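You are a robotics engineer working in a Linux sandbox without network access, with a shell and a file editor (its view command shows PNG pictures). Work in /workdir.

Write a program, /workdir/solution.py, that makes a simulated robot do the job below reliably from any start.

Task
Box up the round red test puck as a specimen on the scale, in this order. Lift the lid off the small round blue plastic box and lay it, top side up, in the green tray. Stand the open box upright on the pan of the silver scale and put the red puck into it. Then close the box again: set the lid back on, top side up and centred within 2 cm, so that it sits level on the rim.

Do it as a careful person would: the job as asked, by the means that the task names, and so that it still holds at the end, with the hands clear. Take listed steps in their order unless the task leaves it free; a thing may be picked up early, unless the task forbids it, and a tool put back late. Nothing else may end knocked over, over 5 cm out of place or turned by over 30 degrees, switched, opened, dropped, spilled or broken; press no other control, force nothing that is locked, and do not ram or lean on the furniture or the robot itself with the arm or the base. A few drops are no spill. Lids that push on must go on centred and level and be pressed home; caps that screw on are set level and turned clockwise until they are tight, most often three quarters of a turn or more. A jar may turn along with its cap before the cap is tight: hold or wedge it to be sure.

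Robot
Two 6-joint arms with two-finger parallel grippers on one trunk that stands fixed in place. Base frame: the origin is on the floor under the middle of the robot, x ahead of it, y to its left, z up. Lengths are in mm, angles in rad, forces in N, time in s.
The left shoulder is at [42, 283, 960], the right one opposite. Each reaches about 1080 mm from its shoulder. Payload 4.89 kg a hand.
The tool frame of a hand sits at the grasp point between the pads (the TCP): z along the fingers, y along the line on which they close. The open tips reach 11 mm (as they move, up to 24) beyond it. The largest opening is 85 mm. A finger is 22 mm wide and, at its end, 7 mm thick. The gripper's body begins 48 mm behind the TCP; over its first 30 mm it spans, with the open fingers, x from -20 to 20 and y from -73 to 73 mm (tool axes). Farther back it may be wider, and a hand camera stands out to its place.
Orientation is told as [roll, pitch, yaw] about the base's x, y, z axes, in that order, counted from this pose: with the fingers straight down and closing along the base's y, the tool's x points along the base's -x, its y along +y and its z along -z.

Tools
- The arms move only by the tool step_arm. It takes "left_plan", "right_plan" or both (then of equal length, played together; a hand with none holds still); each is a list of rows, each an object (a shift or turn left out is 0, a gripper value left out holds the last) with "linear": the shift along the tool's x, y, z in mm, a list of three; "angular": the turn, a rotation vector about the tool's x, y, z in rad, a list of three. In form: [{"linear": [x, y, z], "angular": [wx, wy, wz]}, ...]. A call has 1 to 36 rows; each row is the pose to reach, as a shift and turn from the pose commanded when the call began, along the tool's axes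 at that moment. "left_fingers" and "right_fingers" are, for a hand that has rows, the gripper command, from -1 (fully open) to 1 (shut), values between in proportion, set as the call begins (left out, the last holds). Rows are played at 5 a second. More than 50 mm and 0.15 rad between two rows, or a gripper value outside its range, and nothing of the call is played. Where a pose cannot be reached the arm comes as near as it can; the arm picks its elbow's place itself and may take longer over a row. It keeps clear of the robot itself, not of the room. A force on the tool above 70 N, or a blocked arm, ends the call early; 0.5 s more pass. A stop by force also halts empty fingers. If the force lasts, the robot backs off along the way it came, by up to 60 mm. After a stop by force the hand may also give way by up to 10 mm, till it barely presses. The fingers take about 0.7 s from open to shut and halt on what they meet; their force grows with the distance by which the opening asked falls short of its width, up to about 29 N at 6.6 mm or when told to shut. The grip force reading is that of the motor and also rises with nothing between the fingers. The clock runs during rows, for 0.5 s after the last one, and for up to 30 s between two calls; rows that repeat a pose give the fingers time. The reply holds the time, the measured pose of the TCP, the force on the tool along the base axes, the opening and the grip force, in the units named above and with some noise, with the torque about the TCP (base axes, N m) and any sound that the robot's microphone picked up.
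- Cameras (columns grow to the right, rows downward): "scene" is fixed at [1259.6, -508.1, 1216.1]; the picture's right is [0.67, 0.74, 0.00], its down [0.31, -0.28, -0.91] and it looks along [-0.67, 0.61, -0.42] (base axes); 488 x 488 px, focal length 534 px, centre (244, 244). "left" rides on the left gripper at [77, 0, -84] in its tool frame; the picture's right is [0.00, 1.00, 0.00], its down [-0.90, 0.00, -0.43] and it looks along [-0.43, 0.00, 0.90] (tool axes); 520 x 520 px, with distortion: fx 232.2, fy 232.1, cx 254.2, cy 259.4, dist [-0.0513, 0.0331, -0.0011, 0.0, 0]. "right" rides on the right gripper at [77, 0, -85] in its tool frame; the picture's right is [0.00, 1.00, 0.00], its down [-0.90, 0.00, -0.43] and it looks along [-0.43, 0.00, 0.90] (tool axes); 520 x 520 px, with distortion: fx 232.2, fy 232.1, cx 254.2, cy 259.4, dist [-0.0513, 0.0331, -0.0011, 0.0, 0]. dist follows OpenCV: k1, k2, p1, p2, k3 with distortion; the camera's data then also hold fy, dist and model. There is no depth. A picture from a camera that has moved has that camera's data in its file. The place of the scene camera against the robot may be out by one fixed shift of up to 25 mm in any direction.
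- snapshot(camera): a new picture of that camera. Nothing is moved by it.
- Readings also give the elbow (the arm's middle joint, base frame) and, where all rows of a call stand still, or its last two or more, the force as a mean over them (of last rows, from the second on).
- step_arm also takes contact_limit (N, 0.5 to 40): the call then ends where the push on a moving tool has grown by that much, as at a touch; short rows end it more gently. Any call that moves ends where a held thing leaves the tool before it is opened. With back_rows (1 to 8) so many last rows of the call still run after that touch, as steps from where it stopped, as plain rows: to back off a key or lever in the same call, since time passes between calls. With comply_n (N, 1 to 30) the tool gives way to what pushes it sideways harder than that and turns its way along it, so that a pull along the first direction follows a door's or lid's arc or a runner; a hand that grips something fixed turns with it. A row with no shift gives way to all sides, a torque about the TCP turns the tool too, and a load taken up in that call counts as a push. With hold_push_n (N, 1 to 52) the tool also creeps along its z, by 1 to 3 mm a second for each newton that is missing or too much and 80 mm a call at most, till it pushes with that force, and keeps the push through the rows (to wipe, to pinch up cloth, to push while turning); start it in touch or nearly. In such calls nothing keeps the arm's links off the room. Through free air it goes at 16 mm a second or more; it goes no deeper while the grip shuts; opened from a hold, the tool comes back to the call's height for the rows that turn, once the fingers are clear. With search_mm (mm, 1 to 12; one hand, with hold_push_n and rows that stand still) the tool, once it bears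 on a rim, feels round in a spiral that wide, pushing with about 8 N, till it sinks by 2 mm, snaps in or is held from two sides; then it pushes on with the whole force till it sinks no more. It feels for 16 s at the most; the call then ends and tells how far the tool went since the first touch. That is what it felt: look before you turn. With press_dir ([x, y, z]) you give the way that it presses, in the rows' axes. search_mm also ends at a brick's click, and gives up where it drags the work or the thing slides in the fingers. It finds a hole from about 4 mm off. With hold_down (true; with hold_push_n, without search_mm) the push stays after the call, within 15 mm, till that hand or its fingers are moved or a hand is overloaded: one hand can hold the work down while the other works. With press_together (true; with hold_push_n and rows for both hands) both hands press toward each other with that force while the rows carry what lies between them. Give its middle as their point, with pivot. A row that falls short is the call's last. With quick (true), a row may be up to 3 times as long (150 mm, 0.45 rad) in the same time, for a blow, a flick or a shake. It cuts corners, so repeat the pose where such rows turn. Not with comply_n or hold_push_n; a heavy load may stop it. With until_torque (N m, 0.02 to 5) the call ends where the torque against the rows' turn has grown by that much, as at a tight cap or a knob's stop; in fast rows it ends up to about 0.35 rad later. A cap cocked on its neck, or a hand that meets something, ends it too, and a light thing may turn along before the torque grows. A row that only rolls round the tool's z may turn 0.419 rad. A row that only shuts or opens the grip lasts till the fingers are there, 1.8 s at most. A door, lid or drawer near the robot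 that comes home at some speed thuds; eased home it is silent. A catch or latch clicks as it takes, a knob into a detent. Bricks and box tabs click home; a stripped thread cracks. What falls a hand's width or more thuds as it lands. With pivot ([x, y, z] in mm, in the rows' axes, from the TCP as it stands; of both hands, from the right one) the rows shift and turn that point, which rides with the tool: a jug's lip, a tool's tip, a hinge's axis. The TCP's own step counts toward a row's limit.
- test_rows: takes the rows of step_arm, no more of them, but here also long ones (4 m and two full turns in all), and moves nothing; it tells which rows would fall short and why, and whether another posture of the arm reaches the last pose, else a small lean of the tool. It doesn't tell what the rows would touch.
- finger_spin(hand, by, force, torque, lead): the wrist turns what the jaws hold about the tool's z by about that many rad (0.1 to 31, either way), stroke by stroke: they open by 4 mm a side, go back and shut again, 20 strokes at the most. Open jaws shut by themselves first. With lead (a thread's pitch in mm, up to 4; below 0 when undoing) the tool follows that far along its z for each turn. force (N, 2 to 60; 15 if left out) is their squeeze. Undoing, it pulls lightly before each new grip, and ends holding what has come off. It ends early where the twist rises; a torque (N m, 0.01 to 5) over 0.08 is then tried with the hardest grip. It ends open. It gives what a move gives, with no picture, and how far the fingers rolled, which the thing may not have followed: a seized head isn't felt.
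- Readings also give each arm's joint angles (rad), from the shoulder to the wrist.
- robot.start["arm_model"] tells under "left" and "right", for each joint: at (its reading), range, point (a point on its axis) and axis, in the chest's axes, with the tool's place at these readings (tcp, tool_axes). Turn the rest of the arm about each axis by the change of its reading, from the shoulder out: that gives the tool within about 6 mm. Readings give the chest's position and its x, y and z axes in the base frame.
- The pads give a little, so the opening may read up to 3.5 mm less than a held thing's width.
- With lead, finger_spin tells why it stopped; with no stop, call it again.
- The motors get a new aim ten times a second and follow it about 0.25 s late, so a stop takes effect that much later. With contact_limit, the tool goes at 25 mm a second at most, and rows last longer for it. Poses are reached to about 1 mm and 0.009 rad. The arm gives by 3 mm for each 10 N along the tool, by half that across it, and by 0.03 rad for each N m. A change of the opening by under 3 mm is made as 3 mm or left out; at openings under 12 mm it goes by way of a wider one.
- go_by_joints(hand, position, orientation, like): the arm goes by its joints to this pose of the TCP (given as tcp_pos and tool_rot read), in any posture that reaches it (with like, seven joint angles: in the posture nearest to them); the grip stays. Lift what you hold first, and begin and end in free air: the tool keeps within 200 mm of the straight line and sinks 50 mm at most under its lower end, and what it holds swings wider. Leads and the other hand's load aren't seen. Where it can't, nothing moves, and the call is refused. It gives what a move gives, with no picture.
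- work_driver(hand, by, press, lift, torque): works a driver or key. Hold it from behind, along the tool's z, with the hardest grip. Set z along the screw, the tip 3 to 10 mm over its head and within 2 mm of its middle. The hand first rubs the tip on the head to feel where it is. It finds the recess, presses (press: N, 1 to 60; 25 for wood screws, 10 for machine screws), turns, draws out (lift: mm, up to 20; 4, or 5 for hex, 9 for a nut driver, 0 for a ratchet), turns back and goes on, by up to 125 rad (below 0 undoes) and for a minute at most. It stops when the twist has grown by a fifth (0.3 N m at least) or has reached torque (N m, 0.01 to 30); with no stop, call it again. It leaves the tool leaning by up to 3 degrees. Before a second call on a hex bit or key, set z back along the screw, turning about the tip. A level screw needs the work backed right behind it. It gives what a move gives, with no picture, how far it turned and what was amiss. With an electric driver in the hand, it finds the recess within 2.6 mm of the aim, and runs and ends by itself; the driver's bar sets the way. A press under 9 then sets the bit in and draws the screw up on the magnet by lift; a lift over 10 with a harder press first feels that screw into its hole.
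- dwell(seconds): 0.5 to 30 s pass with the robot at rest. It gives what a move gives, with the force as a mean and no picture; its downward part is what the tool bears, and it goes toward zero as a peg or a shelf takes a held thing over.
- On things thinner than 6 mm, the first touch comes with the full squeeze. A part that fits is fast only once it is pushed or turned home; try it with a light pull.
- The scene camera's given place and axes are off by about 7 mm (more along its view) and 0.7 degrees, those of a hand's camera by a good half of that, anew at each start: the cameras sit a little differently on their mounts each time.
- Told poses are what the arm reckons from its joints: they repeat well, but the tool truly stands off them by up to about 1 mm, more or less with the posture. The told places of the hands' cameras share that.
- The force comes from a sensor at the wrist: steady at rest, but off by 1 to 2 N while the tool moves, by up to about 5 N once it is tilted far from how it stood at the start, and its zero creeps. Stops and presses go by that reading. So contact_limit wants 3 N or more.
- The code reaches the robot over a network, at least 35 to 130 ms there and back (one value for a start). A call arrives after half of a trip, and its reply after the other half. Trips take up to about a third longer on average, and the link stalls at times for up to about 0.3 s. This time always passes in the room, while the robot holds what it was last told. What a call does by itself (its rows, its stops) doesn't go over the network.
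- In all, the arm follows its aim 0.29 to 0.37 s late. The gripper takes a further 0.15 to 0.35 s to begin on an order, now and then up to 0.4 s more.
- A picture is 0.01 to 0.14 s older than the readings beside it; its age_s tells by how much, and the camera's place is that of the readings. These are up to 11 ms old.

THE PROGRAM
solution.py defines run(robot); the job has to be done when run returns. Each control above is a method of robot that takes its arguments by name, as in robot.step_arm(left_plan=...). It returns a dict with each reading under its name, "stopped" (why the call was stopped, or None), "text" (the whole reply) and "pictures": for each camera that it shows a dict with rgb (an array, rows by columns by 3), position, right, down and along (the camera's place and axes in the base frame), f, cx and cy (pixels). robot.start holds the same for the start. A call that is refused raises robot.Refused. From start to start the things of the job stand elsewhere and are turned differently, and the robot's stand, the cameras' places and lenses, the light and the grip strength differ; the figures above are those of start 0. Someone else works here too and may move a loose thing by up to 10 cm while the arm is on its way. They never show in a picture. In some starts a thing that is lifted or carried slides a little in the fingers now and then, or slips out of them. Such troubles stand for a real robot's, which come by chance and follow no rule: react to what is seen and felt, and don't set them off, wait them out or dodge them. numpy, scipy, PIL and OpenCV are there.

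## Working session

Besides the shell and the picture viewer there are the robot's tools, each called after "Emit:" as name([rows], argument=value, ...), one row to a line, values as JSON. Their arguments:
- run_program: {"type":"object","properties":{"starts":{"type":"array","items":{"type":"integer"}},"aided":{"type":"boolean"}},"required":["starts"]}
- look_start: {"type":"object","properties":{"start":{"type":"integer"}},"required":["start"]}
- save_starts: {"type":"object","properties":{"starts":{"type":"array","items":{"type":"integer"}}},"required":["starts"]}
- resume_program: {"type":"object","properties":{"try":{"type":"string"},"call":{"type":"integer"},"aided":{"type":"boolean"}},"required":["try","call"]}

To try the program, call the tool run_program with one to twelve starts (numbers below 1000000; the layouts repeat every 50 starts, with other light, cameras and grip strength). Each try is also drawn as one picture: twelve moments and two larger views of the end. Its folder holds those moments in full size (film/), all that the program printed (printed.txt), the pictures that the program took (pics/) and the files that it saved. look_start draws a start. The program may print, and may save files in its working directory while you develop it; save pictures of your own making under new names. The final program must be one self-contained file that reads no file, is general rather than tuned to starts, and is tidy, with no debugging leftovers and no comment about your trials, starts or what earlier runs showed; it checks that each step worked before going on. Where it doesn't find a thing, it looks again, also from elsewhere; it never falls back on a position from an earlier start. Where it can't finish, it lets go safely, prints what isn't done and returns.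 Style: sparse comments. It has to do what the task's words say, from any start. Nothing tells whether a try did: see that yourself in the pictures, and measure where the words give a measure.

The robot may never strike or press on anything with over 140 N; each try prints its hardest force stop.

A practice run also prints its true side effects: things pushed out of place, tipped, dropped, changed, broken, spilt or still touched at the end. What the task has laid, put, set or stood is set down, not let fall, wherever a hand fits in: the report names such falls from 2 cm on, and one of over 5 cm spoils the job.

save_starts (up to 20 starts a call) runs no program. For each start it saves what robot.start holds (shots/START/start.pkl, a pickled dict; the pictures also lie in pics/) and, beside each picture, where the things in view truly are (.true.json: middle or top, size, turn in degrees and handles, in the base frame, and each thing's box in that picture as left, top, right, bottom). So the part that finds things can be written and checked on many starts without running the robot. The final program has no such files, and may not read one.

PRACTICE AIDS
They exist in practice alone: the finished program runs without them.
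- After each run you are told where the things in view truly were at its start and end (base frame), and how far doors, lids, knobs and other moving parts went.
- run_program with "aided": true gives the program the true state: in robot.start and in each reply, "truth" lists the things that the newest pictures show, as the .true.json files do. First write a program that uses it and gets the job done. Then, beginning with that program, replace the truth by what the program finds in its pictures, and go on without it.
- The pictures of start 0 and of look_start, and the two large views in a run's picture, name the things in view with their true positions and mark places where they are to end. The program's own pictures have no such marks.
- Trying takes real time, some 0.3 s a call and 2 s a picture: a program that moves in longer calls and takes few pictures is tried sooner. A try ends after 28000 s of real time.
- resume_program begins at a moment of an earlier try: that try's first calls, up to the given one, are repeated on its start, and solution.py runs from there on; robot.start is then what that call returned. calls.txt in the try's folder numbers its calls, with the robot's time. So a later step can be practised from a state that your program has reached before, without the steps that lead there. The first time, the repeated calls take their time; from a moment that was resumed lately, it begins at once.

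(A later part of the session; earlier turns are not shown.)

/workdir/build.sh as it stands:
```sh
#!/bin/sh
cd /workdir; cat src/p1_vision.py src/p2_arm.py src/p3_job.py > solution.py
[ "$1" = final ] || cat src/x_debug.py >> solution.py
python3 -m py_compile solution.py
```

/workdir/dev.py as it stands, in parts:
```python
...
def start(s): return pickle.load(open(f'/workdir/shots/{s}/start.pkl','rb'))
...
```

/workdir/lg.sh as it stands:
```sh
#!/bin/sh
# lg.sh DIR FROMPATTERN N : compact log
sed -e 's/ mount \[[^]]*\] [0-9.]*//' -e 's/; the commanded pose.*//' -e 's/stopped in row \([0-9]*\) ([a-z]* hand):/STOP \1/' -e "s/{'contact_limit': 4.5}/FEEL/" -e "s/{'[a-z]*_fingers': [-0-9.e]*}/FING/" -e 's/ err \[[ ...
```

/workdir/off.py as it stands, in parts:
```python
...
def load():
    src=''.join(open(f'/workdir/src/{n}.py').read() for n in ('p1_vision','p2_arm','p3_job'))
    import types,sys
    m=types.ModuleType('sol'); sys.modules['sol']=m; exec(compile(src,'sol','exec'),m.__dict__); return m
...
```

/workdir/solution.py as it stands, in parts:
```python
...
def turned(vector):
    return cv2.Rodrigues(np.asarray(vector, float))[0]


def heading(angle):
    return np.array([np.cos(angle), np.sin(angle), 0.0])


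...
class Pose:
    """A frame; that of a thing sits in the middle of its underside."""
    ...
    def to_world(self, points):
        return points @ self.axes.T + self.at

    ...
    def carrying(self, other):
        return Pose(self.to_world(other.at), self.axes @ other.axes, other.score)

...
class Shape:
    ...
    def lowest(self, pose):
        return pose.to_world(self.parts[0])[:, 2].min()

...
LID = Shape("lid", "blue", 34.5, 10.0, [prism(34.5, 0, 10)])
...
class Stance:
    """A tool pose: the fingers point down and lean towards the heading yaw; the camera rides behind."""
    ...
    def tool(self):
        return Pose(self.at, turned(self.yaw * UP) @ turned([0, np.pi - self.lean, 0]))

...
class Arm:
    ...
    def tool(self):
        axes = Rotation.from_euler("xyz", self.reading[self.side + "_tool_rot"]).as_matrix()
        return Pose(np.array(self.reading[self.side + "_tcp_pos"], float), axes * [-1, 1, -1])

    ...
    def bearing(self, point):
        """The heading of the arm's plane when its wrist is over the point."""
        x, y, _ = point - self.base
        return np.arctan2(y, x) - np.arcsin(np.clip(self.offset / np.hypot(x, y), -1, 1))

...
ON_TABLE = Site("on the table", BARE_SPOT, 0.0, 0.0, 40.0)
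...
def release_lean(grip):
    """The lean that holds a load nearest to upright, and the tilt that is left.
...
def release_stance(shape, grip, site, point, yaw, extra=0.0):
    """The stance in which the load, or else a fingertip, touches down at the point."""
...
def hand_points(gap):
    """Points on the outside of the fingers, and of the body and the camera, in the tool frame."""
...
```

```bash
cd /workdir && ./lg.sh 010_start28 HARNESS 90 | cut -c1-170
```

```text
HARNESS drops lid at box 45 0
 r t33.4 -> [800.2 -92.5 835.3] yaw 0.11 lean -0.00 gap 85.3 F [-0.2, -0.3, -0.4] FING 
!! transfer harness drop
>> transfer lid in the tray
 r t36.0 -> [800.4 -92.6 889.1] yaw 0.11 lean -0.00 gap 85.3 F [-0.3, 0.0, -0.3] 
 r t38.4 -> [ 590.7 -145.5 948.9] yaw 0.25 lean 0.00 gap 85.3 F [0.2, 0.0, -0.1] 
 look 10 right 
 seen tray [ 590.8 -145.4 760.1] tilt 0.00 s 1.00
 r t41.0 -> [799.7 -92.7 949. ] yaw 0.25 lean -0.00 gap 85.3 F [-0.5, -0.3, -0.6] 
 look 11 right 
 seen lid None
 tumbled lid [796.2 -94.5 777.6] tilt 0.55 s 1.00 [ 0.52 -0. 0.85]
 glimpsed lid [811.8 -99.5 776.3] tilt 1.57 s 0.00
>> examine right lid
 r t45.0 -> [806.9 -98.5 889.5] yaw -0.96 lean 0.00 gap 85.3 F [0.0, -0.6, 0.0] 
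 look 12 right 
 r t50.5 -> [807.2 -98.5 889.5] yaw 1.44 lean 0.00 gap 85.3 F [-0.2, -0.1, 0.1] 
 look 13 right 
 r t54.1 -> [807. -99.2 889.2] yaw 0.24 lean 0.00 gap 85.3 F [-0.1, -0.4, 0.1] 
 look 14 right 
 tumbled lid [797.1 -93.2 776.7] tilt 0.54 s 0.99 [ 0.52 -0.02 0.86]
 fit examine lid [798.2 -91.7 759.3] tilt 0.00 s 0.51
 examined lid [797.1 -93.2 776.7] tilt 0.54 s 0.99 axis [ 0.52 -0.02 0.86] unsure
 TRUTH [800.0, -93.0, 783.0] 32 est [799.6 -93.3 780.9]
 route right twist -0.30 lean 0.00 on the table clear 20.4 pan [0.7 0.8 0. ]
>> pick right lid 
 r t56.7 -> [799.4 -93.5 848.1] yaw -0.05 lean -0.00 gap 85.3 F [0.3, -0.6, 0.1] 
 look 15 right 
 fit pick lid [797.1 -93.4 776.7] tilt 0.54 s 1.00
 r t58.5 -> [799.3 -93.6 831.1] yaw -0.05 lean -0.00 gap 85.3 F [0.2, -0.2, 0.0] 
 r t61.2 -> [800.1 -93. 790.8] yaw -0.05 lean 0.00 gap 85.3 F [0.0, -0.6, -0.3] FEEL 
 look 16 right 
 fit pick lid [798.2 -92.8 776.7] tilt 0.54 s 1.00
 r t63.5 -> [800.1 -93. 791.1] yaw -0.05 lean 0.00 gap 68.8 F [-0.2, -0.8, 0.0] FING 
 r t65.7 -> [800.4 -93.3 849.2] yaw -0.05 lean 0.01 gap 68.8 F [0.2, -0.5, -0.1] 
 look 17 right grip [ 2. 0. 14.4] lean 0.547 s 1.00
 r t67.4 -> [800.6 -93. 888.8] yaw -0.05 lean -0.00 gap 68.8 F [0.2, -0.1, -0.7] 
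>> set_aside right 
>> put right on the table
!! put this grip doesn't get the lid on the table
!! set_aside this grip doesn't get the lid on the table
!! transfer this grip doesn't get the lid on the table
>> set_aside right 
>> put right on the table
!! put this grip doesn't get the lid on the table
!! set_aside this grip doesn't get the lid on the table
 r t74.6 -> [801.1 -92.7 790.9] yaw -0.05 lean -0.00 gap 68.8 F [0.0, -0.7, -0.1] FEEL STOP 22 touch
 r t75.9 -> [801.1 -92.7 790.9] yaw -0.05 lean -0.00 gap 85.0 F [0.0, -0.6, -0.8] FING 
 r t77.8 -> [800.7 -93. 836.2] yaw -0.05 lean -0.00 gap 85.0 F [0.5, -0.4, -0.7] 
>> transfer lid in the tray
 r t79.4 -> [800.2 -93.4 888.8] yaw -0.05 lean 0.01 gap 85.0 F [0.2, -0.6, -0.6] 
 r t81.7 -> [ 591.6 -146.2 950. ] yaw 0.25 lean -0.00 gap 85.0 F [0.3, -0.5, -0.3] 
 look 18 right 
 seen tray [ 590.8 -145.8 760.3] tilt 0.00 s 1.00
 r t84.4 -> [799.5 -92.6 949. ] yaw 0.25 lean 0.00 gap 85.0 F [-0.4, -0.6, -0.5] 
 look 19 right 
 seen lid None
 tumbled lid [797.6 -94. 777.6] tilt 0.55 s 1.00 [ 0.52 -0. 0.85]
 glimpsed lid [802.8 -91.8 776.3] tilt 1.57 s 0.00
>> examine right lid
 r t88.2 -> [806.9 -91.5 889.4] yaw -0.95 lean -0.00 gap 85.0 F [0.2, -0.2, -0.2] 
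 look 20 right 
 r t93.6 -> [808.2 -91.3 889.7] yaw 1.45 lean -0.00 gap 85.0 F [0.3, -0.1, -0.4] 
 look 21 right 
 r t97.1 -> [808.1 -91. 889.7] yaw 0.25 lean 0.00 gap 85.0 F [0.1, -0.4, -0.5] 
 look 22 right 
 tumbled lid [798.4 -93.4 776.6] tilt 0.54 s 0.98 [ 0.51 -0.02 0.86]
 fit examine lid [799.6 -92.5 759.3] tilt 0.00 s 0.53
 examined lid [798.4 -93.4 776.6] tilt 0.54 s 0.98 axis [ 0.51 -0.02 0.86] unsure
 TRUTH [801.0, -93.0, 782.0] 32 est [801. -93.5 780.9]
 route right twist -0.29 lean 0.00 on the table clear 21.4 pan [0.7 0.8 0. ]
>> pick right lid 
 r t100.0 -> [800.7 -93.5 848.2] yaw -0.04 lean 0.00 gap 85.0 F [0.0, -0.1, -0.1] 
 look 23 right 
 fit pick lid [798.2 -93. 776.6] tilt 0.54 s 0.99
 r t101.7 -> [800.7 -93.4 830.9] yaw -0.05 lean 0.00 gap 85.0 F [-0.1, -0.7, -0.4] 
 r t104.5 -> [800.8 -92.9 790.2] yaw -0.04 lean 0.00 gap 85.0 F [-0.1, -0.4, 0.0] FEEL 
 look 24 right 
 fit pick lid [798.7 -92.7 776.6] tilt 0.54 s 0.97
 r t106.9 -> [800.9 -92.9 790.6] yaw -0.04 lean 0.00 gap 68.8 F [0.0, -0.5, 0.1] FING 
 r t109.0 -> [800.7 -93. 849.1] yaw -0.04 lean 0.00 gap 68.8 F [-0.2, -0.2, -0.8] 
 look 25 right grip [ 2.2 0. 14. ] lean 0.540 s 0.97
 r t110.8 -> [800.5 -92.9 889. ] yaw -0.04 lean 0.00 gap 68.8 F [0.1, 0.1, -0.6] 
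>> set_aside right 
>> put right on the table
!! put this grip doesn't get the lid on the table
!! set_aside this grip doesn't get the lid on the table
!! transfer this grip doesn't get the lid on the table
>> set_aside right 
>> put right on the table
```

View /workdir/runs/010_start28/film.png

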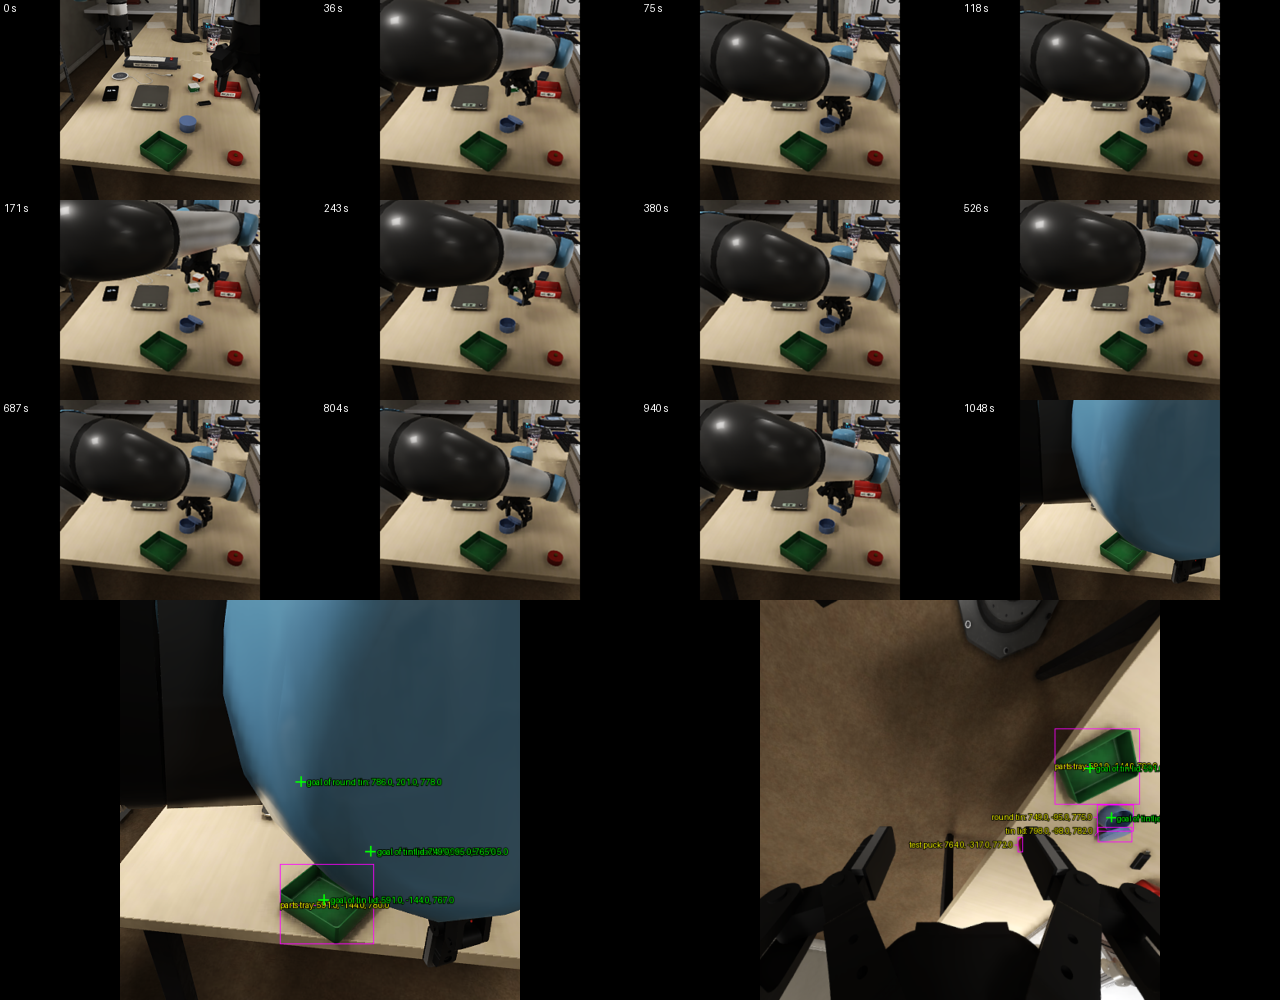

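```bash
cd /workdir && ./build.sh final && cat > /tmp/q.py <<'E'
import sys; sys.path.insert(0,'/workdir')
from solution import *
g=Pose(np.array([2,0,14.4]), Stance(np.zeros(3),0,0).tool.axes.T@turned([0,0.547,0]))
print(release_lean(g))
r=release_stance(LID,g,ON_TABLE,np.array([800,0,760.]),0.0)
print(r, LID.lowest(r.tool.carrying(g)))
pts=r.tool.to_world(np.vstack(hand_points(85)+hand_points(69)))
print(pts[:,2].min())
E
python3 /tmp/q.py; ./lg.sh 010_start27 "HARNESS drops lid at scale" 40 | cut -c1-170
```

```text
(np.float64(0.5470000000000002), np.float64(0.0))
Stance(at=array([794.21834427,   0.        , 779.71755994]), yaw=0.0, lean=np.float64(0.5470000000000002)) 766.3784273981234
760.0
HARNESS drops lid at scale 0 -95
 l t342.5 -> [775.8 123.6 837.6] yaw -1.62 lean 0.07 gap 84.7 F [-0.9, -0.2, 0.1] FING 
!! transfer harness drop
>> transfer lid on the box
 l t347.1 -> [775.1 123.3 950.1] yaw -0.21 lean 0.00 gap 84.7 F [-0.5, 0.3, 0.4] 
 look 66 left 
 seen lid [778.3 120.9 760.2] tilt 0.00 s 0.66
>> examine left lid
 l t350.8 -> [778.7 120.8 890.6] yaw -1.42 lean 0.00 gap 84.7 F [-0.1, -0.2, 0.3] 
 look 67 left 
 l t356.2 -> [778.8 121. 890.4] yaw 0.97 lean 0.00 gap 84.7 F [-0.1, -0.2, 0.2] 
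 look 68 left 
 l t359.6 -> [778.2 121.2 889.9] yaw -0.22 lean -0.00 gap 84.7 F [0.0, 0.1, 0.3] 
 look 69 left 
 tumbled lid [774.6 124. 773.6] tilt 0.39 s 0.93 [ 0.27 -0.27 0.92]
 fit examine lid [777.3 124.3 760.2] tilt 0.00 s 0.56
 examined lid [774.6 124. 773.6] tilt 0.39 s 0.93 axis [ 0.27 -0.27 0.92] unsure
 TRUTH [776.0, 123.0, 778.0] 23 est [775.9 122.7 778.2]
 route none
!! transfer the fingers can't get at the lid
>> transfer lid on the box
 l t362.3 -> [773.9 124.4 950.4] yaw -0.22 lean -0.00 gap 84.7 F [-0.3, -0.1, 0.0] 
 look 70 left 
 seen lid [778.6 121.3 760.2] tilt 0.00 s 0.59
>> examine left lid
 l t366.1 -> [779. 121.1 889.5] yaw -1.43 lean -0.01 gap 84.7 F [-0.4, -0.2, 0.4] 
 look 71 left 
 l t371.7 -> [778.5 121.7 890.7] yaw 0.98 lean 0.00 gap 84.7 F [-0.2, -0.5, 0.1] 
 look 72 left 
 l t375.3 -> [778.4 121. 890.2] yaw -0.23 lean 0.00 gap 84.7 F [-0.2, 0.1, 0.0] 
 look 73 left 
 tumbled lid [774.5 124.1 773.1] tilt 0.39 s 0.94 [ 0.27 -0.27 0.92]
 fit examine lid [777. 124.2 760.2] tilt 0.00 s 0.57
 examined lid [774.5 124.1 773.1] tilt 0.39 s 0.94 axis [ 0.27 -0.27 0.92] unsure
 TRUTH [776.0, 123.0, 778.0] 23 est [775.9 122.8 777.8]
 route none
!! transfer the fingers can't get at the lid
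>> transfer lid on the box
 l t377.9 -> [775. 124.2 949.7] yaw -0.22 lean 0.00 gap 84.7 F [-0.5, -0.2, 0.0] 
 look 74 left 
```

```bash
cd /workdir && ./lg.sh 010_start25 "HARNESS drops lid at box" 40 | cut -c1-170; grep -h "TRUTH puck" runs/010_start2*/log.txt
```

```text
HARNESS drops lid at box 38 0
 l t443.8 -> [827. 197.7 839.8] yaw -1.23 lean -0.01 gap 85.3 F [-0.9, 0.1, 0.3] FING 
!! transfer harness drop
>> transfer lid on the box
 l t448.1 -> [826.6 197.7 950. ] yaw -0.11 lean 0.00 gap 85.3 F [-0.4, -0.1, -0.3] 
 look 86 left 
 seen lid None
 tumbled lid [829.9 196.2 793.9] tilt 0.53 s 0.99 [ 0.51 -0.02 0.86]
 glimpsed lid [851.2 194.2 777.2] tilt 1.57 s 0.00
>> examine left lid
 l t452.0 -> [846.6 195.5 889.7] yaw -1.32 lean -0.00 gap 85.3 F [-0.2, 0.0, 0.5] 
 look 87 left 
 l t457.6 -> [846.2 194.9 890.5] yaw 1.08 lean -0.00 gap 85.3 F [0.0, 0.5, -0.3] 
 look 88 left 
 l t460.9 -> [845.9 194.4 890.6] yaw -0.11 lean 0.00 gap 85.3 F [-0.1, -0.3, 0.6] 
 look 89 left 
 tumbled lid [829. 196.8 796.3] tilt 0.55 s 0.98 [ 0.52 -0.04 0.85]
 fit examine lid [829.4 195.7 778.2] tilt 0.00 s 0.50
 examined lid [829. 196.8 796.3] tilt 0.55 s 0.98 axis [ 0.52 -0.04 0.85] unsure
 TRUTH [832.0, 197.0, 800.0] 32 est [831.6 196.6 800.5]
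 route left twist 0.04 lean 0.07 on the table clear 21.1 pan [1.7 1.9 0. ]
>> pick left lid 
 l t463.5 -> [831.4 197.2 867.9] yaw -0.08 lean 0.07 gap 85.3 F [-0.3, 0.1, 0.3] 
 look 90 left 
 fit pick lid [829.2 196.5 796.3] tilt 0.55 s 0.98
 l t465.2 -> [831.1 196.3 832.1] yaw -0.08 lean 0.07 gap 85.3 F [0.1, 0.2, 0.8] 
 l t467.1 -> [831. 196. 809.7] yaw -0.08 lean 0.07 gap 85.3 F [0.2, 0.3, 0.6] FEEL 
 look 91 left 
 fit pick lid [829.2 196.6 796.3] tilt 0.55 s 0.95
 l t469.5 -> [830.9 195.8 810.2] yaw -0.08 lean 0.07 gap 68.9 F [-0.4, 0.2, 0.8] FING 
 l t471.4 -> [830.9 196.1 850.2] yaw -0.08 lean 0.07 gap 68.9 F [-0.4, -0.1, 0.2] 
 look 92 left grip [ 2.8 0. 13.8] lean 0.622 s 0.95
 l t473.3 -> [830.9 196.2 890.3] yaw -0.08 lean 0.07 gap 68.9 F [0.0, -0.2, 0.0] 
>> set_aside left 
>> put left on the table
!! put this grip doesn't get the lid on the table
!! set_aside this grip doesn't get the lid on the table
!! transfer this grip doesn't get the lid on the table
>> set_aside left 
>> put left on the table
  TRUTH puck [808.0, 195.0, 820.0] 0 box [787.0, 200.0, 793.0]
  TRUTH puck [786.0, 200.0, 792.0] 0 box [787.0, 200.0, 793.0]
  TRUTH puck [779.0, 261.0, 803.0] 93 box [784.0, 196.0, 793.0]
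  TRUTH puck [783.0, 196.0, 792.0] 0 box [784.0, 196.0, 793.0]
  TRUTH puck [734.0, 202.0, 792.0] 0 box [731.0, 201.0, 793.0]
```

```bash
cd /workdir && ./lg.sh 010_start26 "HARNESS drops lid at tray" 135 | cut -c1-150 | grep -v "^ look [0-9]* [a-z]* $"
```

```text
HARNESS drops lid at tray 48 0
 l t37.5 -> [415.3 101.8 836.9] yaw -0.30 lean 0.00 gap 84.9 F [0.6, -0.3, -1.3] FING 
!! transfer harness drop
>> transfer lid in the tray
 l t40.4 -> [461.4 92.9 949.6] yaw -0.42 lean -0.00 gap 84.9 F [0.1, -0.3, -1.4] 
 seen tray [461.6 92.8 761.2] tilt 0.00 s 1.00
 l t42.3 -> [416.2 101.2 949.3] yaw -0.45 lean 0.00 gap 84.9 F [0.1, -0.3, -0.1] 
 seen lid None
 tumbled lid [481.7 88.8 764.9] tilt 0.03 s 1.00 [ 0.02 -0.02 1. ]
 glimpsed lid [478.6 90.5 771.3] tilt 0.00 s 0.00
>> examine left lid
 l t46.1 -> [478.8 90.7 889.1] yaw -1.61 lean 0.00 gap 84.9 F [0.1, 0.1, -0.8] 
 l t51.6 -> [478.6 90.5 889.3] yaw 0.79 lean 0.00 gap 84.9 F [0.0, -0.1, -0.8] 
 l t55.0 -> [478.4 90.4 889.4] yaw -0.41 lean 0.01 gap 84.9 F [-1.1, 0.1, -0.4] 
 tumbled lid [481. 89.1 766.3] tilt 0.07 s 0.99 [ 0.06 -0.05 1. ]
 fit examine lid [481.8 88.7 763.3] tilt 0.00 s 0.89
 examined lid [481.8 88.7 773.3] tilt 3.14 s 0.89 axis [ 0. -0. -1.] unsure
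 TRUTH [481.0, 89.0, 769.0] 180 est [481.8 88.7 768.3]
 route none
>> drag_in_tray left lid
 l t62.1 -> [481.6 88.7 868.8] yaw -0.41 lean -0.00 gap 84.9 F [-0.1, 0.0, -0.7] 
 l t64.1 -> [481.6 88.6 868.8] yaw -0.41 lean -0.00 gap 0.0 F [-0.1, 0.1, -0.6] FING 
 l t70.5 -> [481.5 89.2 789.7] yaw -0.41 lean -0.00 gap 0.0 F [1.1, -0.2, 0.7] FEEL STOP 29 touch
 l t72.9 -> [461.4 93.1 789.5] yaw -0.41 lean 0.00 gap 0.0 F [0.5, -0.5, 2.9] {'hold_push_n': 3.0} 
 l t74.5 -> [461.2 92.9 843.2] yaw -0.41 lean -0.01 gap 0.0 F [-0.4, 0.0, -0.9] 
 l t76.2 -> [461.2 92.9 843.1] yaw -0.41 lean -0.01 gap 85.1 F [-0.3, 0.1, -0.9] FING 
>> transfer lid in the tray
 l t78.0 -> [461. 93. 949.5] yaw -0.42 lean 0.00 gap 85.1 F [-0.2, -0.7, -0.1] 
 seen tray [461.8 93.1 760.6] tilt 0.00 s 1.00
 l t79.8 -> [462. 93.3 949.8] yaw -0.43 lean 0.00 gap 85.1 F [0.6, -0.5, -1.1] 
 seen lid None
 tumbled lid [461.1 93. 766.8] tilt 0.09 s 1.00 [ 0.08 -0.05 1. ]
 glimpsed lid [458.4 94.1 771.3] tilt 0.00 s 0.00
>> examine left lid
 l t83.6 -> [458.5 94.3 889.1] yaw -1.62 lean -0.00 gap 85.1 F [0.3, -0.1, -0.6] 
 l t89.1 -> [458.4 94.2 889.3] yaw 0.78 lean -0.00 gap 85.1 F [0.2, -0.3, -1.6] 
 l t92.7 -> [458.3 94.1 889.4] yaw -0.42 lean 0.00 gap 85.1 F [0.1, -0.4, -0.7] 
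 tumbled lid [461.1 93. 767. ] tilt 0.08 s 1.00 [ 0.07 -0.04 1. ]
 fit examine lid [462.1 92.4 763.3] tilt 0.00 s 0.86
 examined lid [462.1 92.4 773.3] tilt 3.14 s 0.86 axis [ 0. -0. -1.] unsure
 TRUTH [461.0, 93.0, 769.0] 180 est [462.1 92.4 768.3]
 route left twist -0.70 lean 0.42 on the table clear 0.8 pan [0.7 0.8 0. ]
>> pick left lid 
 l t100.7 -> [462.1 92.7 889.2] yaw -1.12 lean 0.42 gap 85.1 F [-0.9, -0.6, -0.5] 
 l t102.3 -> [461.5 91.8 842.6] yaw -1.12 lean 0.42 gap 85.1 F [-0.2, -0.5, -0.2] 
 fit pick lid [461.7 91.6 773.3] tilt 3.14 s 0.87
 l t103.8 -> [461.5 91.8 842.6] yaw -1.12 lean 0.42 gap 78.4 F [-0.4, -0.5, -0.1] FING 
 l t105.4 -> [461.3 92.1 831.8] yaw -1.12 lean 0.43 gap 78.4 F [-0.5, -0.3, -0.7] 
 l t108.4 -> [462.5 92.5 783.6] yaw -1.11 lean 0.42 gap 78.4 F [0.2, -0.4, -0.2] FEEL 
 fit pick lid [463.2 89.9 773.3] tilt 3.14 s 0.55
 l t110.6 -> [462.4 92.5 783.8] yaw -1.11 lean 0.42 gap 68.8 F [0.1, -0.3, -0.2] FING 
 l t112.8 -> [462.5 92.6 837.8] yaw -1.11 lean 0.42 gap 68.8 F [-0.3, 0.3, -1.5] 
 look 22 left grip [ 1.7 0. 10.7] lean -2.727 s 0.55
 l t114.8 -> [462. 92.8 890.2] yaw -1.11 lean 0.42 gap 68.8 F [0.0, -0.2, -1.2] 
>> set_aside left 
>> put left on the table
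 l t119.0 -> [574.4 201.1 854.1] yaw -0.54 lean -1.12 gap 68.3 F [-1.7, 2.5, -0.8] 
 look 23 left grip [ 1.7 0. 10.7] lean -2.727 s 0.55
 sight on the table [522.1 232.4 759.3] tilt 0.00 s 0.00
 l t120.8 -> [535.2 224.7 855.2] yaw -0.53 lean -1.12 gap 68.3 F [-2.1, 2.2, -1.2] 
 look 24 left grip [ 1.7 0. 10.7] lean -2.727 s 0.55
 l t122.2 -> [535.2 224.4 855.1] yaw -0.53 lean -1.12 gap 68.3 F [-2.0, 2.1, -1.0] 
 l t125.3 -> [535.6 224.2 803.1] yaw -0.52 lean -1.12 gap 68.3 F [-1.4, 2.7, -1.0] FEEL 
 l t127.7 -> [535.4 225.1 794.7] yaw -0.53 lean -1.12 gap 68.3 F [-1.2, 3.2, 0.3] FEEL STOP 9 touch
 l t129.1 -> [535.4 225.1 794.7] yaw -0.53 lean -1.12 gap 85.1 F [-1.4, 3.0, -0.5] FING 
 l t131.1 -> [535.2 225. 839.7] yaw -0.53 lean -1.12 gap 85.1 F [-1.1, 2.8, -1.3] 
>> check left lid on the table
>> transfer lid in the tray
 l t132.6 -> [535.2 225.1 889.6] yaw -0.53 lean -1.12 gap 85.1 F [-1.9, 2.9, -0.7] 
 l t135.8 -> [461.3 93.7 949. ] yaw -0.43 lean -0.00 gap 85.1 F [0.4, -0.2, -1.0] 
 seen tray [461.8 93.4 761. ] tilt 0.00 s 1.00
 l t138.0 -> [521.7 232.4 949.1] yaw -0.11 lean -0.00 gap 85.1 F [-0.3, -0.7, -0.8] 
 seen lid None
 tumbled lid [492. 247.5 761.7] tilt 0.04 s 1.00 [-0.04 0.01 1. ]
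 glimpsed lid [488.7 248. 771.3] tilt 0.00 s 0.00
>> examine left lid
 l t141.8 -> [489.4 247.5 889.2] yaw -1.28 lean 0.00 gap 85.1 F [1.0, 0.2, -0.3] 
 l t147.1 -> [488.9 248. 889.5] yaw 1.11 lean -0.00 gap 85.1 F [0.4, 0.1, -0.5] 
 l t150.4 -> [488.8 247.6 889.2] yaw -0.09 lean -0.00 gap 85.1 F [0.6, -0.6, -0.3] 
 tumbled lid [492. 247.5 762. ] tilt 0.08 s 1.00 [ 0.07 -0.02 1. ]
 fit examine lid [492.7 247.3 759.3] tilt 0.00 s 0.93
 examined lid [492.7 247.3 769.3] tilt 3.14 s 0.93 axis [ 0. 0. -1.] unsure
 TRUTH [492.0, 248.0, 765.0] 180 est [492.7 247.3 764.3]
 route left twist 0.69 lean -1.12 on the table clear 9.0 pan [0.7 0.8 0. ]
>> pick left lid 
 l t158.9 -> [498. 252.2 889.5] yaw 0.61 lean -1.12 gap 85.1 F [-1.2, 4.9, 0.2] 
 l t160.5 -> [497.8 250.7 835.8] yaw 0.61 lean -1.12 gap 85.1 F [-0.5, 5.0, 0.4] 
 fit pick lid [491.6 247.3 769.3] tilt 3.14 s 1.00
 l t162.3 -> [497. 251. 831.6] yaw 0.61 lean -1.12 gap 85.1 F [-1.0, 5.1, 0.5] 
 l t165.5 -> [497.4 251.6 779.8] yaw 0.61 lean -1.12 gap 85.1 F [-0.7, 4.6, 0.2] FEEL STOP 12 touch
 fit pick lid [492. 247.7 769.3] tilt 3.14 s 1.00
 l t167.9 -> [497.4 251.6 780. ] yaw 0.61 lean -1.12 gap 68.8 F [-0.7, 4.7, 0.2] FING 
 l t170.0 -> [497.1 251.2 838.2] yaw 0.61 lean -1.12 gap 68.8 F [-0.7, 5.4, -0.5] 
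 look 32 left grip [-6.7 0. 10.7] lean 2.022 s 1.00
 l t172.0 -> [496.7 251.1 888.7] yaw 0.61 lean -1.13 gap 68.8 F [-0.8, 4.9, 0.4] 
>> set_aside left 
>> put left on the table
 l t176.9 -> [478.1 270.9 853.7] yaw 2.15 lean 0.77 gap 68.8 F [-1.2, 0.8, -1.3] 
 look 33 left grip [-6.7 0. 10.7] lean 2.022 s 1.00
 sight on the table None
 l t182.4 -> [493.3 247.1 949. ] yaw -0.08 lean 0.00 gap 68.8 F [0.2, 0.3, -1.1] 
 look 34 left grip [-6.7 0. 10.7] lean 2.022 s 1.00
 sight on the table [492.7 247.3 759.3] tilt 0.00 s 0.00
 l t185.9 -> [481.8 256.9 901.2] yaw 1.17 lean 0.12 gap 68.8 F [-0.2, 0.3, -0.5] 
 l t189.1 -> [471.5 265.7 852.8] yaw 2.43 lean 0.78 gap 68.8 F [-0.6, 1.2, -0.3] 
 look 35 left grip [-6.7 0. 10.7] lean 2.022 s 1.00
 sight on the table None
 l t192.6 -> [482.2 256.8 901. ] yaw 1.17 lean 0.12 gap 68.3 F [0.6, 0.6, -0.9] 
 l t195.8 -> [492.8 247.2 949.8] yaw -0.08 lean 0.00 gap 68.3 F [0.2, 0.1, -0.6] 
 look 36 left grip [-8.3 -0. 8.4] lean 2.060 s 0.97
 sight on the table [492.7 247.3 759.3] tilt 0.00 s 0.00
 l t201.5 -> [477.3 271.7 850.1] yaw 2.14 lean 0.77 gap 67.6 F [-1.2, 1.0, -1.1] 
 look 37 left grip [-8.3 -0. 8.4] lean 2.060 s 0.97
 sight on the table None
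 l t207.0 -> [492.3 246.7 949.8] yaw -0.08 lean 0.00 gap 67.6 F [-0.4, -0.2, -1.2] 
 look 38 left grip [-10.7 -0.2 5.5] lean 2.157 s 0.97
```

View /workdir/runs/010_start26/film.png

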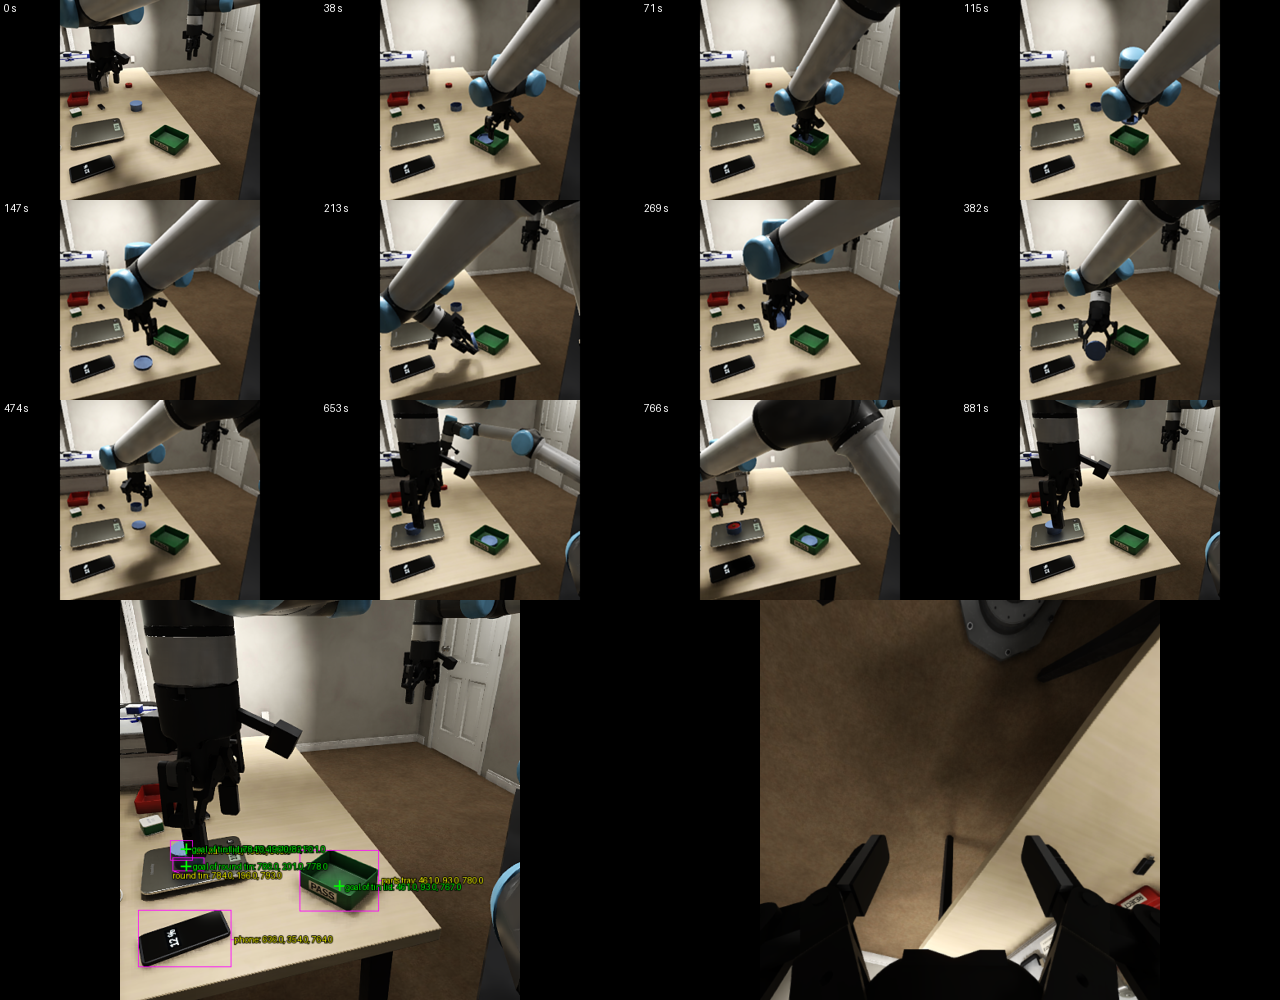

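```bash
cd /workdir && ./lg.sh 010_start25 "HARNESS drops puck" 1000 | cut -c1-150 | grep -v "^ look [0-9]* [a-z]* $" | grep -B42 -A22 -m1 "!! put the puck didn"
```

```text
 l t311.3 -> [787.3 199.6 890.5] yaw -1.32 lean 0.00 gap 85.3 F [-0.5, 0.3, 0.2] 
 l t316.8 -> [787.5 199.3 890.2] yaw 1.08 lean 0.00 gap 85.3 F [0.0, 0.2, -0.2] 
 l t320.1 -> [787.1 198.7 889.8] yaw -0.12 lean -0.00 gap 85.3 F [-0.2, -0.1, 0.2] 
 tumbled box [786.9 200.1 779.6] tilt 0.04 s 0.63 [-0.01 -0.04 1. ]
 fit examine box [786.7 199.7 778.2] tilt 0.00 s 0.63
 examined box [786.7 199.7 778.2] tilt 0.00 s 0.63 axis [-0. -0. 1.] 
 TRUTH [787.0, 200.0, 793.0] 0 est [786.7 199.7 793.2]
 puck inside False
 TRUTH puck [808.0, 195.0, 820.0] 0 box [787.0, 200.0, 793.0]
 l t322.6 -> [805.7 198.4 950.4] yaw -0.12 lean 0.01 gap 85.3 F [-0.2, 0.0, -0.1] 
 seen puck None
 tumbled puck [809. 193.9 807.2] tilt 0.01 s 0.95 [-0.01 0.01 1. ]
 glimpsed puck [824.5 182.6 775.6] tilt 0.80 s 0.00
>> examine left puck
 l t326.5 -> [820.2 188.2 890.1] yaw -1.33 lean 0.00 gap 85.3 F [-0.3, 0.3, 0.2] 
 l t332.0 -> [820.1 189.2 890.7] yaw 1.08 lean 0.00 gap 85.3 F [-0.5, 0.0, 0.2] 
 l t335.6 -> [819.9 189.1 890.8] yaw -0.13 lean 0.00 gap 85.3 F [-0.2, -0.1, 0.0] 
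 tumbled puck [816. 198.1 814.5] tilt 0.91 s 0.76 [-0.72 -0.33 0.61]
 fit examine puck [808.6 194.5 778.2] tilt 0.00 s 0.14
 examined puck [816. 198.1 814.5] tilt 0.91 s 0.76 axis [-0.72 -0.33 0.61] unsure
 TRUTH [808.0, 195.0, 820.0] 0 est [808.1 194.5 821.2]
 route left twist 0.55 lean 0.00 on the table clear 29.7 pan [1.7 1.9 0. ]
>> pick left puck 
 l t338.7 -> [808.2 194.5 892.7] yaw 0.42 lean -0.00 gap 85.3 F [-0.2, 0.0, -0.3] 
 fit pick puck [816.2 198.3 814.5] tilt 0.91 s 0.75
 l t340.3 -> [808.1 194.5 892.7] yaw 0.42 lean 0.00 gap 72.4 F [-0.3, 0.1, 0.2] FING 
 l t341.8 -> [808.1 194.6 849.1] yaw 0.43 lean -0.00 gap 72.4 F [-0.3, 0.2, 0.2] 
 l t343.3 -> [807.9 195.4 835. ] yaw 0.42 lean -0.00 gap 72.4 F [-0.4, 0.1, 0.0] FEEL 
 fit pick puck [816. 198.5 814.5] tilt 0.91 s 0.62
 l t345.7 -> [807.9 195.4 835.3] yaw 0.42 lean -0.00 gap 49.1 F [-0.2, 0.3, 0.0] FING 
 l t347.2 -> [808.3 195.2 859.4] yaw 0.42 lean -0.00 gap 49.1 F [-0.2, 0.0, -1.1] 
 look 70 left grip [-8.3 0.1 23.2] lean -0.771 s 0.75
 l t349.1 -> [808.3 195.2 889.1] yaw 0.42 lean -0.00 gap 49.1 F [-0.7, 0.2, -0.9] 
>> set_aside left 
>> put left on the table
 l t354.4 -> [887.1 323. 843.1] yaw 2.67 lean -0.73 gap 49.1 F [0.4, -1.5, -0.3] 
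 look 71 left grip [-8.3 0.1 23.2] lean -0.771 s 0.75
 sight on the table [936. 298.1 760.2] tilt 0.00 s 0.00
 l t356.2 -> [927.9 302.4 842.3] yaw 2.66 lean -0.72 gap 49.1 F [0.7, -1.6, 0.2] 
 look 72 left grip [-8.3 0.1 23.2] lean -0.771 s 0.75
 l t357.5 -> [927.6 303.6 841.5] yaw 2.67 lean -0.72 gap 49.1 F [0.3, -1.5, 0.1] 
 l t360.6 -> [927.9 301.9 795.3] yaw 2.67 lean -0.72 gap 49.1 F [1.0, -1.0, -0.1] FEEL STOP 12 touch
!! put the puck didn't come down on the table as it should
!! set_aside the puck didn't come down on the table as it should
!! transfer the puck didn't come down on the table as it should
 l t363.3 -> [928.2 301.8 845.6] yaw 2.67 lean -0.72 gap 49.1 F [0.5, -1.4, -0.8] 
>> set_aside left 
>> put left on the table
 l t365.0 -> [898.9 327.2 841.6] yaw 2.67 lean -0.73 gap 49.1 F [0.7, -1.7, 0.0] 
 look 73 left grip [-8.3 0.1 23.2] lean -0.771 s 0.75
 sight on the table [948.2 301.8 760.2] tilt 0.00 s 0.00
 l t366.7 -> [939.7 306.1 842.6] yaw 2.67 lean -0.72 gap 49.1 F [0.4, -1.6, 0.4] 
 look 74 left grip [-2.7 0.1 28. ] lean -0.191 s 0.91
 l t369.0 -> [946.3 302.1 847.7] yaw 2.67 lean -0.14 gap 49.1 F [0.2, 0.1, -0.5] 
 l t372.1 -> [946.4 303.5 794.7] yaw 2.67 lean -0.14 gap 49.1 F [-0.5, 0.2, -0.6] FEEL 
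 l t374.5 -> [947.5 302.2 787.3] yaw 2.67 lean -0.14 gap 49.1 F [-0.4, 0.1, 1.0] FEEL STOP 9 touch
 l t375.9 -> [947.5 302.2 787.3] yaw 2.67 lean -0.14 gap 72.1 F [0.0, -0.2, 0.4] FING 
 l t377.8 -> [947.6 302.1 832.9] yaw 2.67 lean -0.14 gap 72.1 F [-0.1, 0.1, 0.5] 
 l t379.1 -> [947.6 302.2 832.9] yaw 2.67 lean -0.14 gap 85.3 F [-0.2, 0.0, 0.0] FING 
 l t380.7 -> [947.7 302.2 845.1] yaw 2.67 lean -0.14 gap 85.3 F [-0.5, -0.3, 0.7] 
>> transfer puck in the box
 route left twist -0.28 lean 0.00 in the box clear 44.8 pan [1.7 1.9 0. ]
 l t384.2 -> [942.8 302.2 899.3] yaw 1.28 lean -0.02 gap 85.3 F [0.0, 0.0, 0.3] 
 l t387.3 -> [938. 301.3 950.9] yaw 0.02 lean 0.00 gap 85.3 F [-0.6, 0.2, -0.3] 
 seen puck [950.7 300.3 760.2] tilt 0.00 s 0.88
```

```bash
cd /workdir && ./lg.sh 010_start27 "HARNESS drops box" 1000 | cut -c1-150 | grep -v "^ look [0-9]* [a-z]* $" | grep -B32 -A18 -m1 "!! put the box didn"
```

```text
 tumbled box [815.3 85.7 790.3] tilt 1.56 s 1.00 [-0.75 0.66 0.01]
 glimpsed box [815.5 83.5 787.2] tilt 1.57 s 0.00
>> examine left box
 l t186.8 -> [803.8 93.5 889.6] yaw -1.45 lean -0.00 gap 85.2 F [-0.3, -0.1, 0.7] 
 l t192.5 -> [804.2 93.6 890.1] yaw 0.95 lean 0.00 gap 85.2 F [-0.2, 0.3, 0.0] 
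 l t196.1 -> [804.5 93.8 890.6] yaw -0.25 lean 0.00 gap 85.2 F [-0.2, 0.1, 0.0] 
 tumbled box [814.9 86.7 791.9] tilt 1.56 s 1.00 [-0.75 0.66 0.01]
 fit examine box [807.7 92.8 760.2] tilt 0.00 s 0.24
 examined box [792.3 106.4 792.3] tilt 1.58 s 1.00 axis [ 0.75 -0.66 -0.01] unsure
 TRUTH [804.0, 97.0, 792.0] 90 est [803.6 96.6 792.1]
 route left twist 2.67 lean 0.35 on the table clear 53.6 pan [1.4 1.6 0. ]
>> pick left box 
 l t200.6 -> [803.3 94.1 891.2] yaw 1.15 lean 0.06 gap 85.2 F [0.3, -0.2, -0.1] 
 l t203.7 -> [801.3 95.4 890.3] yaw 2.42 lean 0.35 gap 85.2 F [0.6, -0.2, 0.3] 
 l t205.2 -> [806.1 93.8 859.9] yaw 2.42 lean 0.35 gap 85.2 F [0.5, -0.6, 0.6] 
 fit pick box [792.5 107.4 792.3] tilt 1.58 s 1.00
 l t207.1 -> [806.2 95.3 831.9] yaw 2.42 lean 0.34 gap 85.2 F [0.8, -0.4, 0.5] 
 l t209.3 -> [806.7 95.7 801.2] yaw 2.43 lean 0.35 gap 85.2 F [0.8, -0.2, 0.5] FEEL 
 fit pick box [792.3 107.2 792.3] tilt 1.58 s 0.99
 l t211.8 -> [806.8 95.6 801.3] yaw 2.43 lean 0.35 gap 63.1 F [0.8, -0.2, 0.5] FING 
 l t213.8 -> [806.6 95.5 859.8] yaw 2.43 lean 0.35 gap 62.9 F [0.7, -0.1, -0.4] 
 look 42 left grip [-14.3 0. 14.9] lean -1.228 s 0.99
 l t215.6 -> [801.7 97.3 890.2] yaw 2.43 lean 0.35 gap 62.9 F [0.7, -0.4, -0.3] 
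>> set_aside left 
>> put left on the table
 l t219.4 -> [832.1 122. 841.5] yaw 2.41 lean -1.12 gap 62.9 F [-2.9, -1.5, 0.1] 
 look 43 left grip [-14.3 0. 14.9] lean -1.228 s 0.99
 sight on the table [872.3 86.4 760.2] tilt 0.00 s 0.00
 l t221.2 -> [865.6 92. 840.5] yaw 2.42 lean -1.12 gap 62.9 F [-2.9, -1.1, -0.7] 
 look 44 left grip [-14.3 0. 14.9] lean -1.228 s 0.99
 l t222.6 -> [865.8 92. 841.2] yaw 2.42 lean -1.12 gap 62.9 F [-3.2, -1.1, -0.1] 
 l t225.5 -> [867.9 91.9 834.7] yaw 2.40 lean -1.12 gap 62.9 F [-2.7, -1.6, -0.5] FEEL STOP 8 the arm was blocked (forearm on something outside)
!! put the box didn't come down on the table as it should
!! set_aside the box didn't come down on the table as it should
!! transfer the box didn't come down on the table as it should
 l t228.1 -> [868. 92.1 845.3] yaw 2.40 lean -1.12 gap 62.9 F [-3.0, -1.1, -1.0] 
>> set_aside left 
>> put left on the table
 l t229.8 -> [833.8 113.6 841.7] yaw 2.26 lean -1.12 gap 62.9 F [-3.2, -1.4, -1.2] 
 look 45 left grip [-14.3 0. 14.9] lean -1.228 s 0.99
 sight on the table [868. 72.1 760.2] tilt 0.00 s 0.00
 l t231.6 -> [862.5 79.1 840.4] yaw 2.26 lean -1.12 gap 62.9 F [-3.5, -1.3, -0.3] 
 look 46 left grip [-14.3 0. 14.9] lean -1.228 s 0.99
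 l t233.0 -> [862.3 78.2 841.6] yaw 2.26 lean -1.12 gap 62.9 F [-3.0, -1.0, -0.5] 
 l t235.2 -> [864.9 79.2 818.2] yaw 2.25 lean -1.13 gap 62.9 F [-3.6, -1.2, -0.4] FEEL STOP 9 the arm was blocked (forearm on something outside)
!! put the box didn't come down on the table as it should
!! set_aside the box didn't come down on the table as it should
 l t236.5 -> [866.7 79.1 821.2] yaw 2.25 lean -1.13 gap 62.9 F [-3.5, -0.9, -0.5] FEEL STOP 4 the arm was blocked (forearm on something outside)
 l t237.8 -> [867.1 79.3 819.7] yaw 2.25 lean -1.13 gap 84.7 F [-3.4, -0.8, -0.3] FING 
 l t239.8 -> [867.4 80. 863. ] yaw 2.25 lean -1.13 gap 84.7 F [-3.6, -0.8, -0.7] 
>> transfer box on the pan
```

```bash
cd /workdir && cat off.py; cat > /tmp/q.py <<'E'
import sys; sys.path.insert(0,'/workdir')
from solution import *
import pickle, types
st=pickle.load(open('/workdir/shots/27/start.pkl','rb'))
rob=types.SimpleNamespace(start=st)
a=Arm(rob,'left')
print(a.length,a.link,a.offset,a.span,a.base)
def w1(s):
    tool=s.tool
    wrist = tool.at - a.length * tool.axes[:, 2]
    across = heading(a.bearing(wrist) + np.pi / 2)
    link = np.cross(tool.axes[:, 2], across); link/=np.linalg.norm(link)
    return wrist.round(), (wrist-a.link*link).round(), (wrist-a.link*link-a.offset*across).round()
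for s in (Stance(np.array([867.9,91.9,834.7]),2.40,-1.12),Stance(np.array([864.9,79.2,818.2]),2.25,-1.13),Stance(np.array([497.4,251.6,779.8]),0.61,-1.12),Stance(np.array([700,100,780]),0,0),Stance(np.array([700,100,780]),-0.4,0.63),Stance(np.array([700,100,780]),-0.4,0.77)):
    print(w1(s))
E
python3 /tmp/q.py; grep -n "forearm" runs/0*/log.txt | cut -c1-60
```

```text
"""offline helpers: views of a try's pictures with the calibrated mount"""
import json, glob, os, re, numpy as np, cv2, importlib.util
def load():
    src=''.join(open(f'/workdir/src/{n}.py').read() for n in ('p1_vision','p2_arm','p3_job'))
    import types,sys
    m=types.ModuleType('sol'); sys.modules['sol']=m; exec(compile(src,'sol','exec'),m.__dict__); return m
S=load()
def pic(run,name):
    j=json.load(open(f'/workdir/runs/{run}/pics/{name}.json'))
    j['rgb']=cv2.imread(f'/workdir/runs/{run}/pics/{name}.png')[:,:,::-1].copy()
    return j
def looks(run):
    """list of dict(name, side, mount, stance, gap, grip) for each look in the log"""
    names=['000_left','000_right']+[os.path.basename(f)[:-4] for f in sorted(glob.glob(f'/workdir/runs/{run}/pics/*.png')) if not os.path.basename(f).startswith('000') and 'scene' not in f]
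    out=[]; last={}
    for line in open(f'/workdir/runs/{run}/log.txt'):
        m=re.match(r'\s+([lr]) t([\d.]+) -> \[(.*?)\] yaw (\S+) lean (\S+).* gap (\S+)',line)
        if m: last[m[1]]=float(m[6])
        m=re.match(r'\s+look (\d+) (\w+) mount \[(.*?)\] (\S+)(.*)',line)
        if m:
            g=re.search(r'grip \[(.*?)\] lean (\S+)',m[5])
            out.append(dict(n=int(m[1]),name=names[int(m[1])-1],side=m[2],mount=np.array(m[3].split(),float),gap=last.get(m[2][0],85.),grip=g and (np.array(g[1].split(),float),float(g[2]))))
    return out
def told_mount(run,side):
    s=int(re.search(r'start(\d+)',run)[1])
    t=open(f'/workdir/runs/{run}/calls.txt').read()
    return None
def view(run,n,hide=True):
    L=looks(run)[n-1]; p=pic(run,L['name']); cam=S.told_camera(p)
    p0=pic(run,'000_'+L['side']); c0=S.told_camera(p0)
    R0=np.diag([-1.,1,-1]); A=R0.T@c0.axes
    told=np.array(TOLD(run,L['side'],c0))
    tool=S.Pose(cam.at-cam.axes@A.T@told, cam.axes@A.T)
    mount=S.Pose(L['mount'],A)
    v=S.View(p,tool.carrying(mount),S.white_balance(p0))
    if hide: v=v.without(S.hand_parts(L['gap']),tool)
    return v,tool,mount,p,L
def TOLD(run,side,c0):
    import pickle
    s=int(re.search(r'start(\d+)',run)[1])
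    f=f'/workdir/shots/{s}/start.pkl'
    if os.path.exists(f):
        st=pickle.load(open(f,'rb')); return np.diag([-1.,1,-1])@(c0.at-np.array(st[side+'_tcp_pos']))
    for line in open(f'/workdir/runs/{run}/log.txt'):
        m=re.match(r'told '+side+r' \[(.*?)\]',line)
        if m: return np.array(m[1].split(),float)
def draw(v,shape,pose,im=None,col=(0,255,255),k=2):
    if im is None: im=cv2.resize(v.rgb[:,:,::-1].clip(0,255).astype(np.uint8),None,fx=k,fy=k,interpolation=cv2.INTER_CUBIC)
    pts,_=S.outline(v,shape,pose)
    for q in v.project(pts): cv2.circle(im,tuple(((q+0.5)*k-0.5).round().astype(int).tolist()),1,col,-1)
    return im
242.00456 99.9570406646695 -133.96809 816.9773003257055 [ 60.1 420.  960. ]
(array([707., 239., 940.]), array([655., 243., 855.]), array([665., 376., 855.]))
(array([727., 249., 921.]), array([670., 253., 840.]), array([677., 386., 840.]))
(array([676., 376., 885.]), array([629., 369., 973.]), array([609., 502., 973.]))
(array([ 700.,  100., 1022.]), array([ 604.,  127., 1022.]), array([ 640.,  256., 1022.]))
(array([569., 156., 976.]), array([490., 175., 917.]), array([522., 305., 917.]))
(array([545., 166., 954.]), array([475., 182., 885.]), array([506., 313., 885.]))
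runs/010_start27/log.txt:213:    l t225.5 -> [867.9  91.9 83
runs/010_start27/log.txt:226:    l t235.2 -> [864.9  79.2 81
runs/010_start27/log.txt:229:    l t236.5 -> [866.7  79.1 82
```

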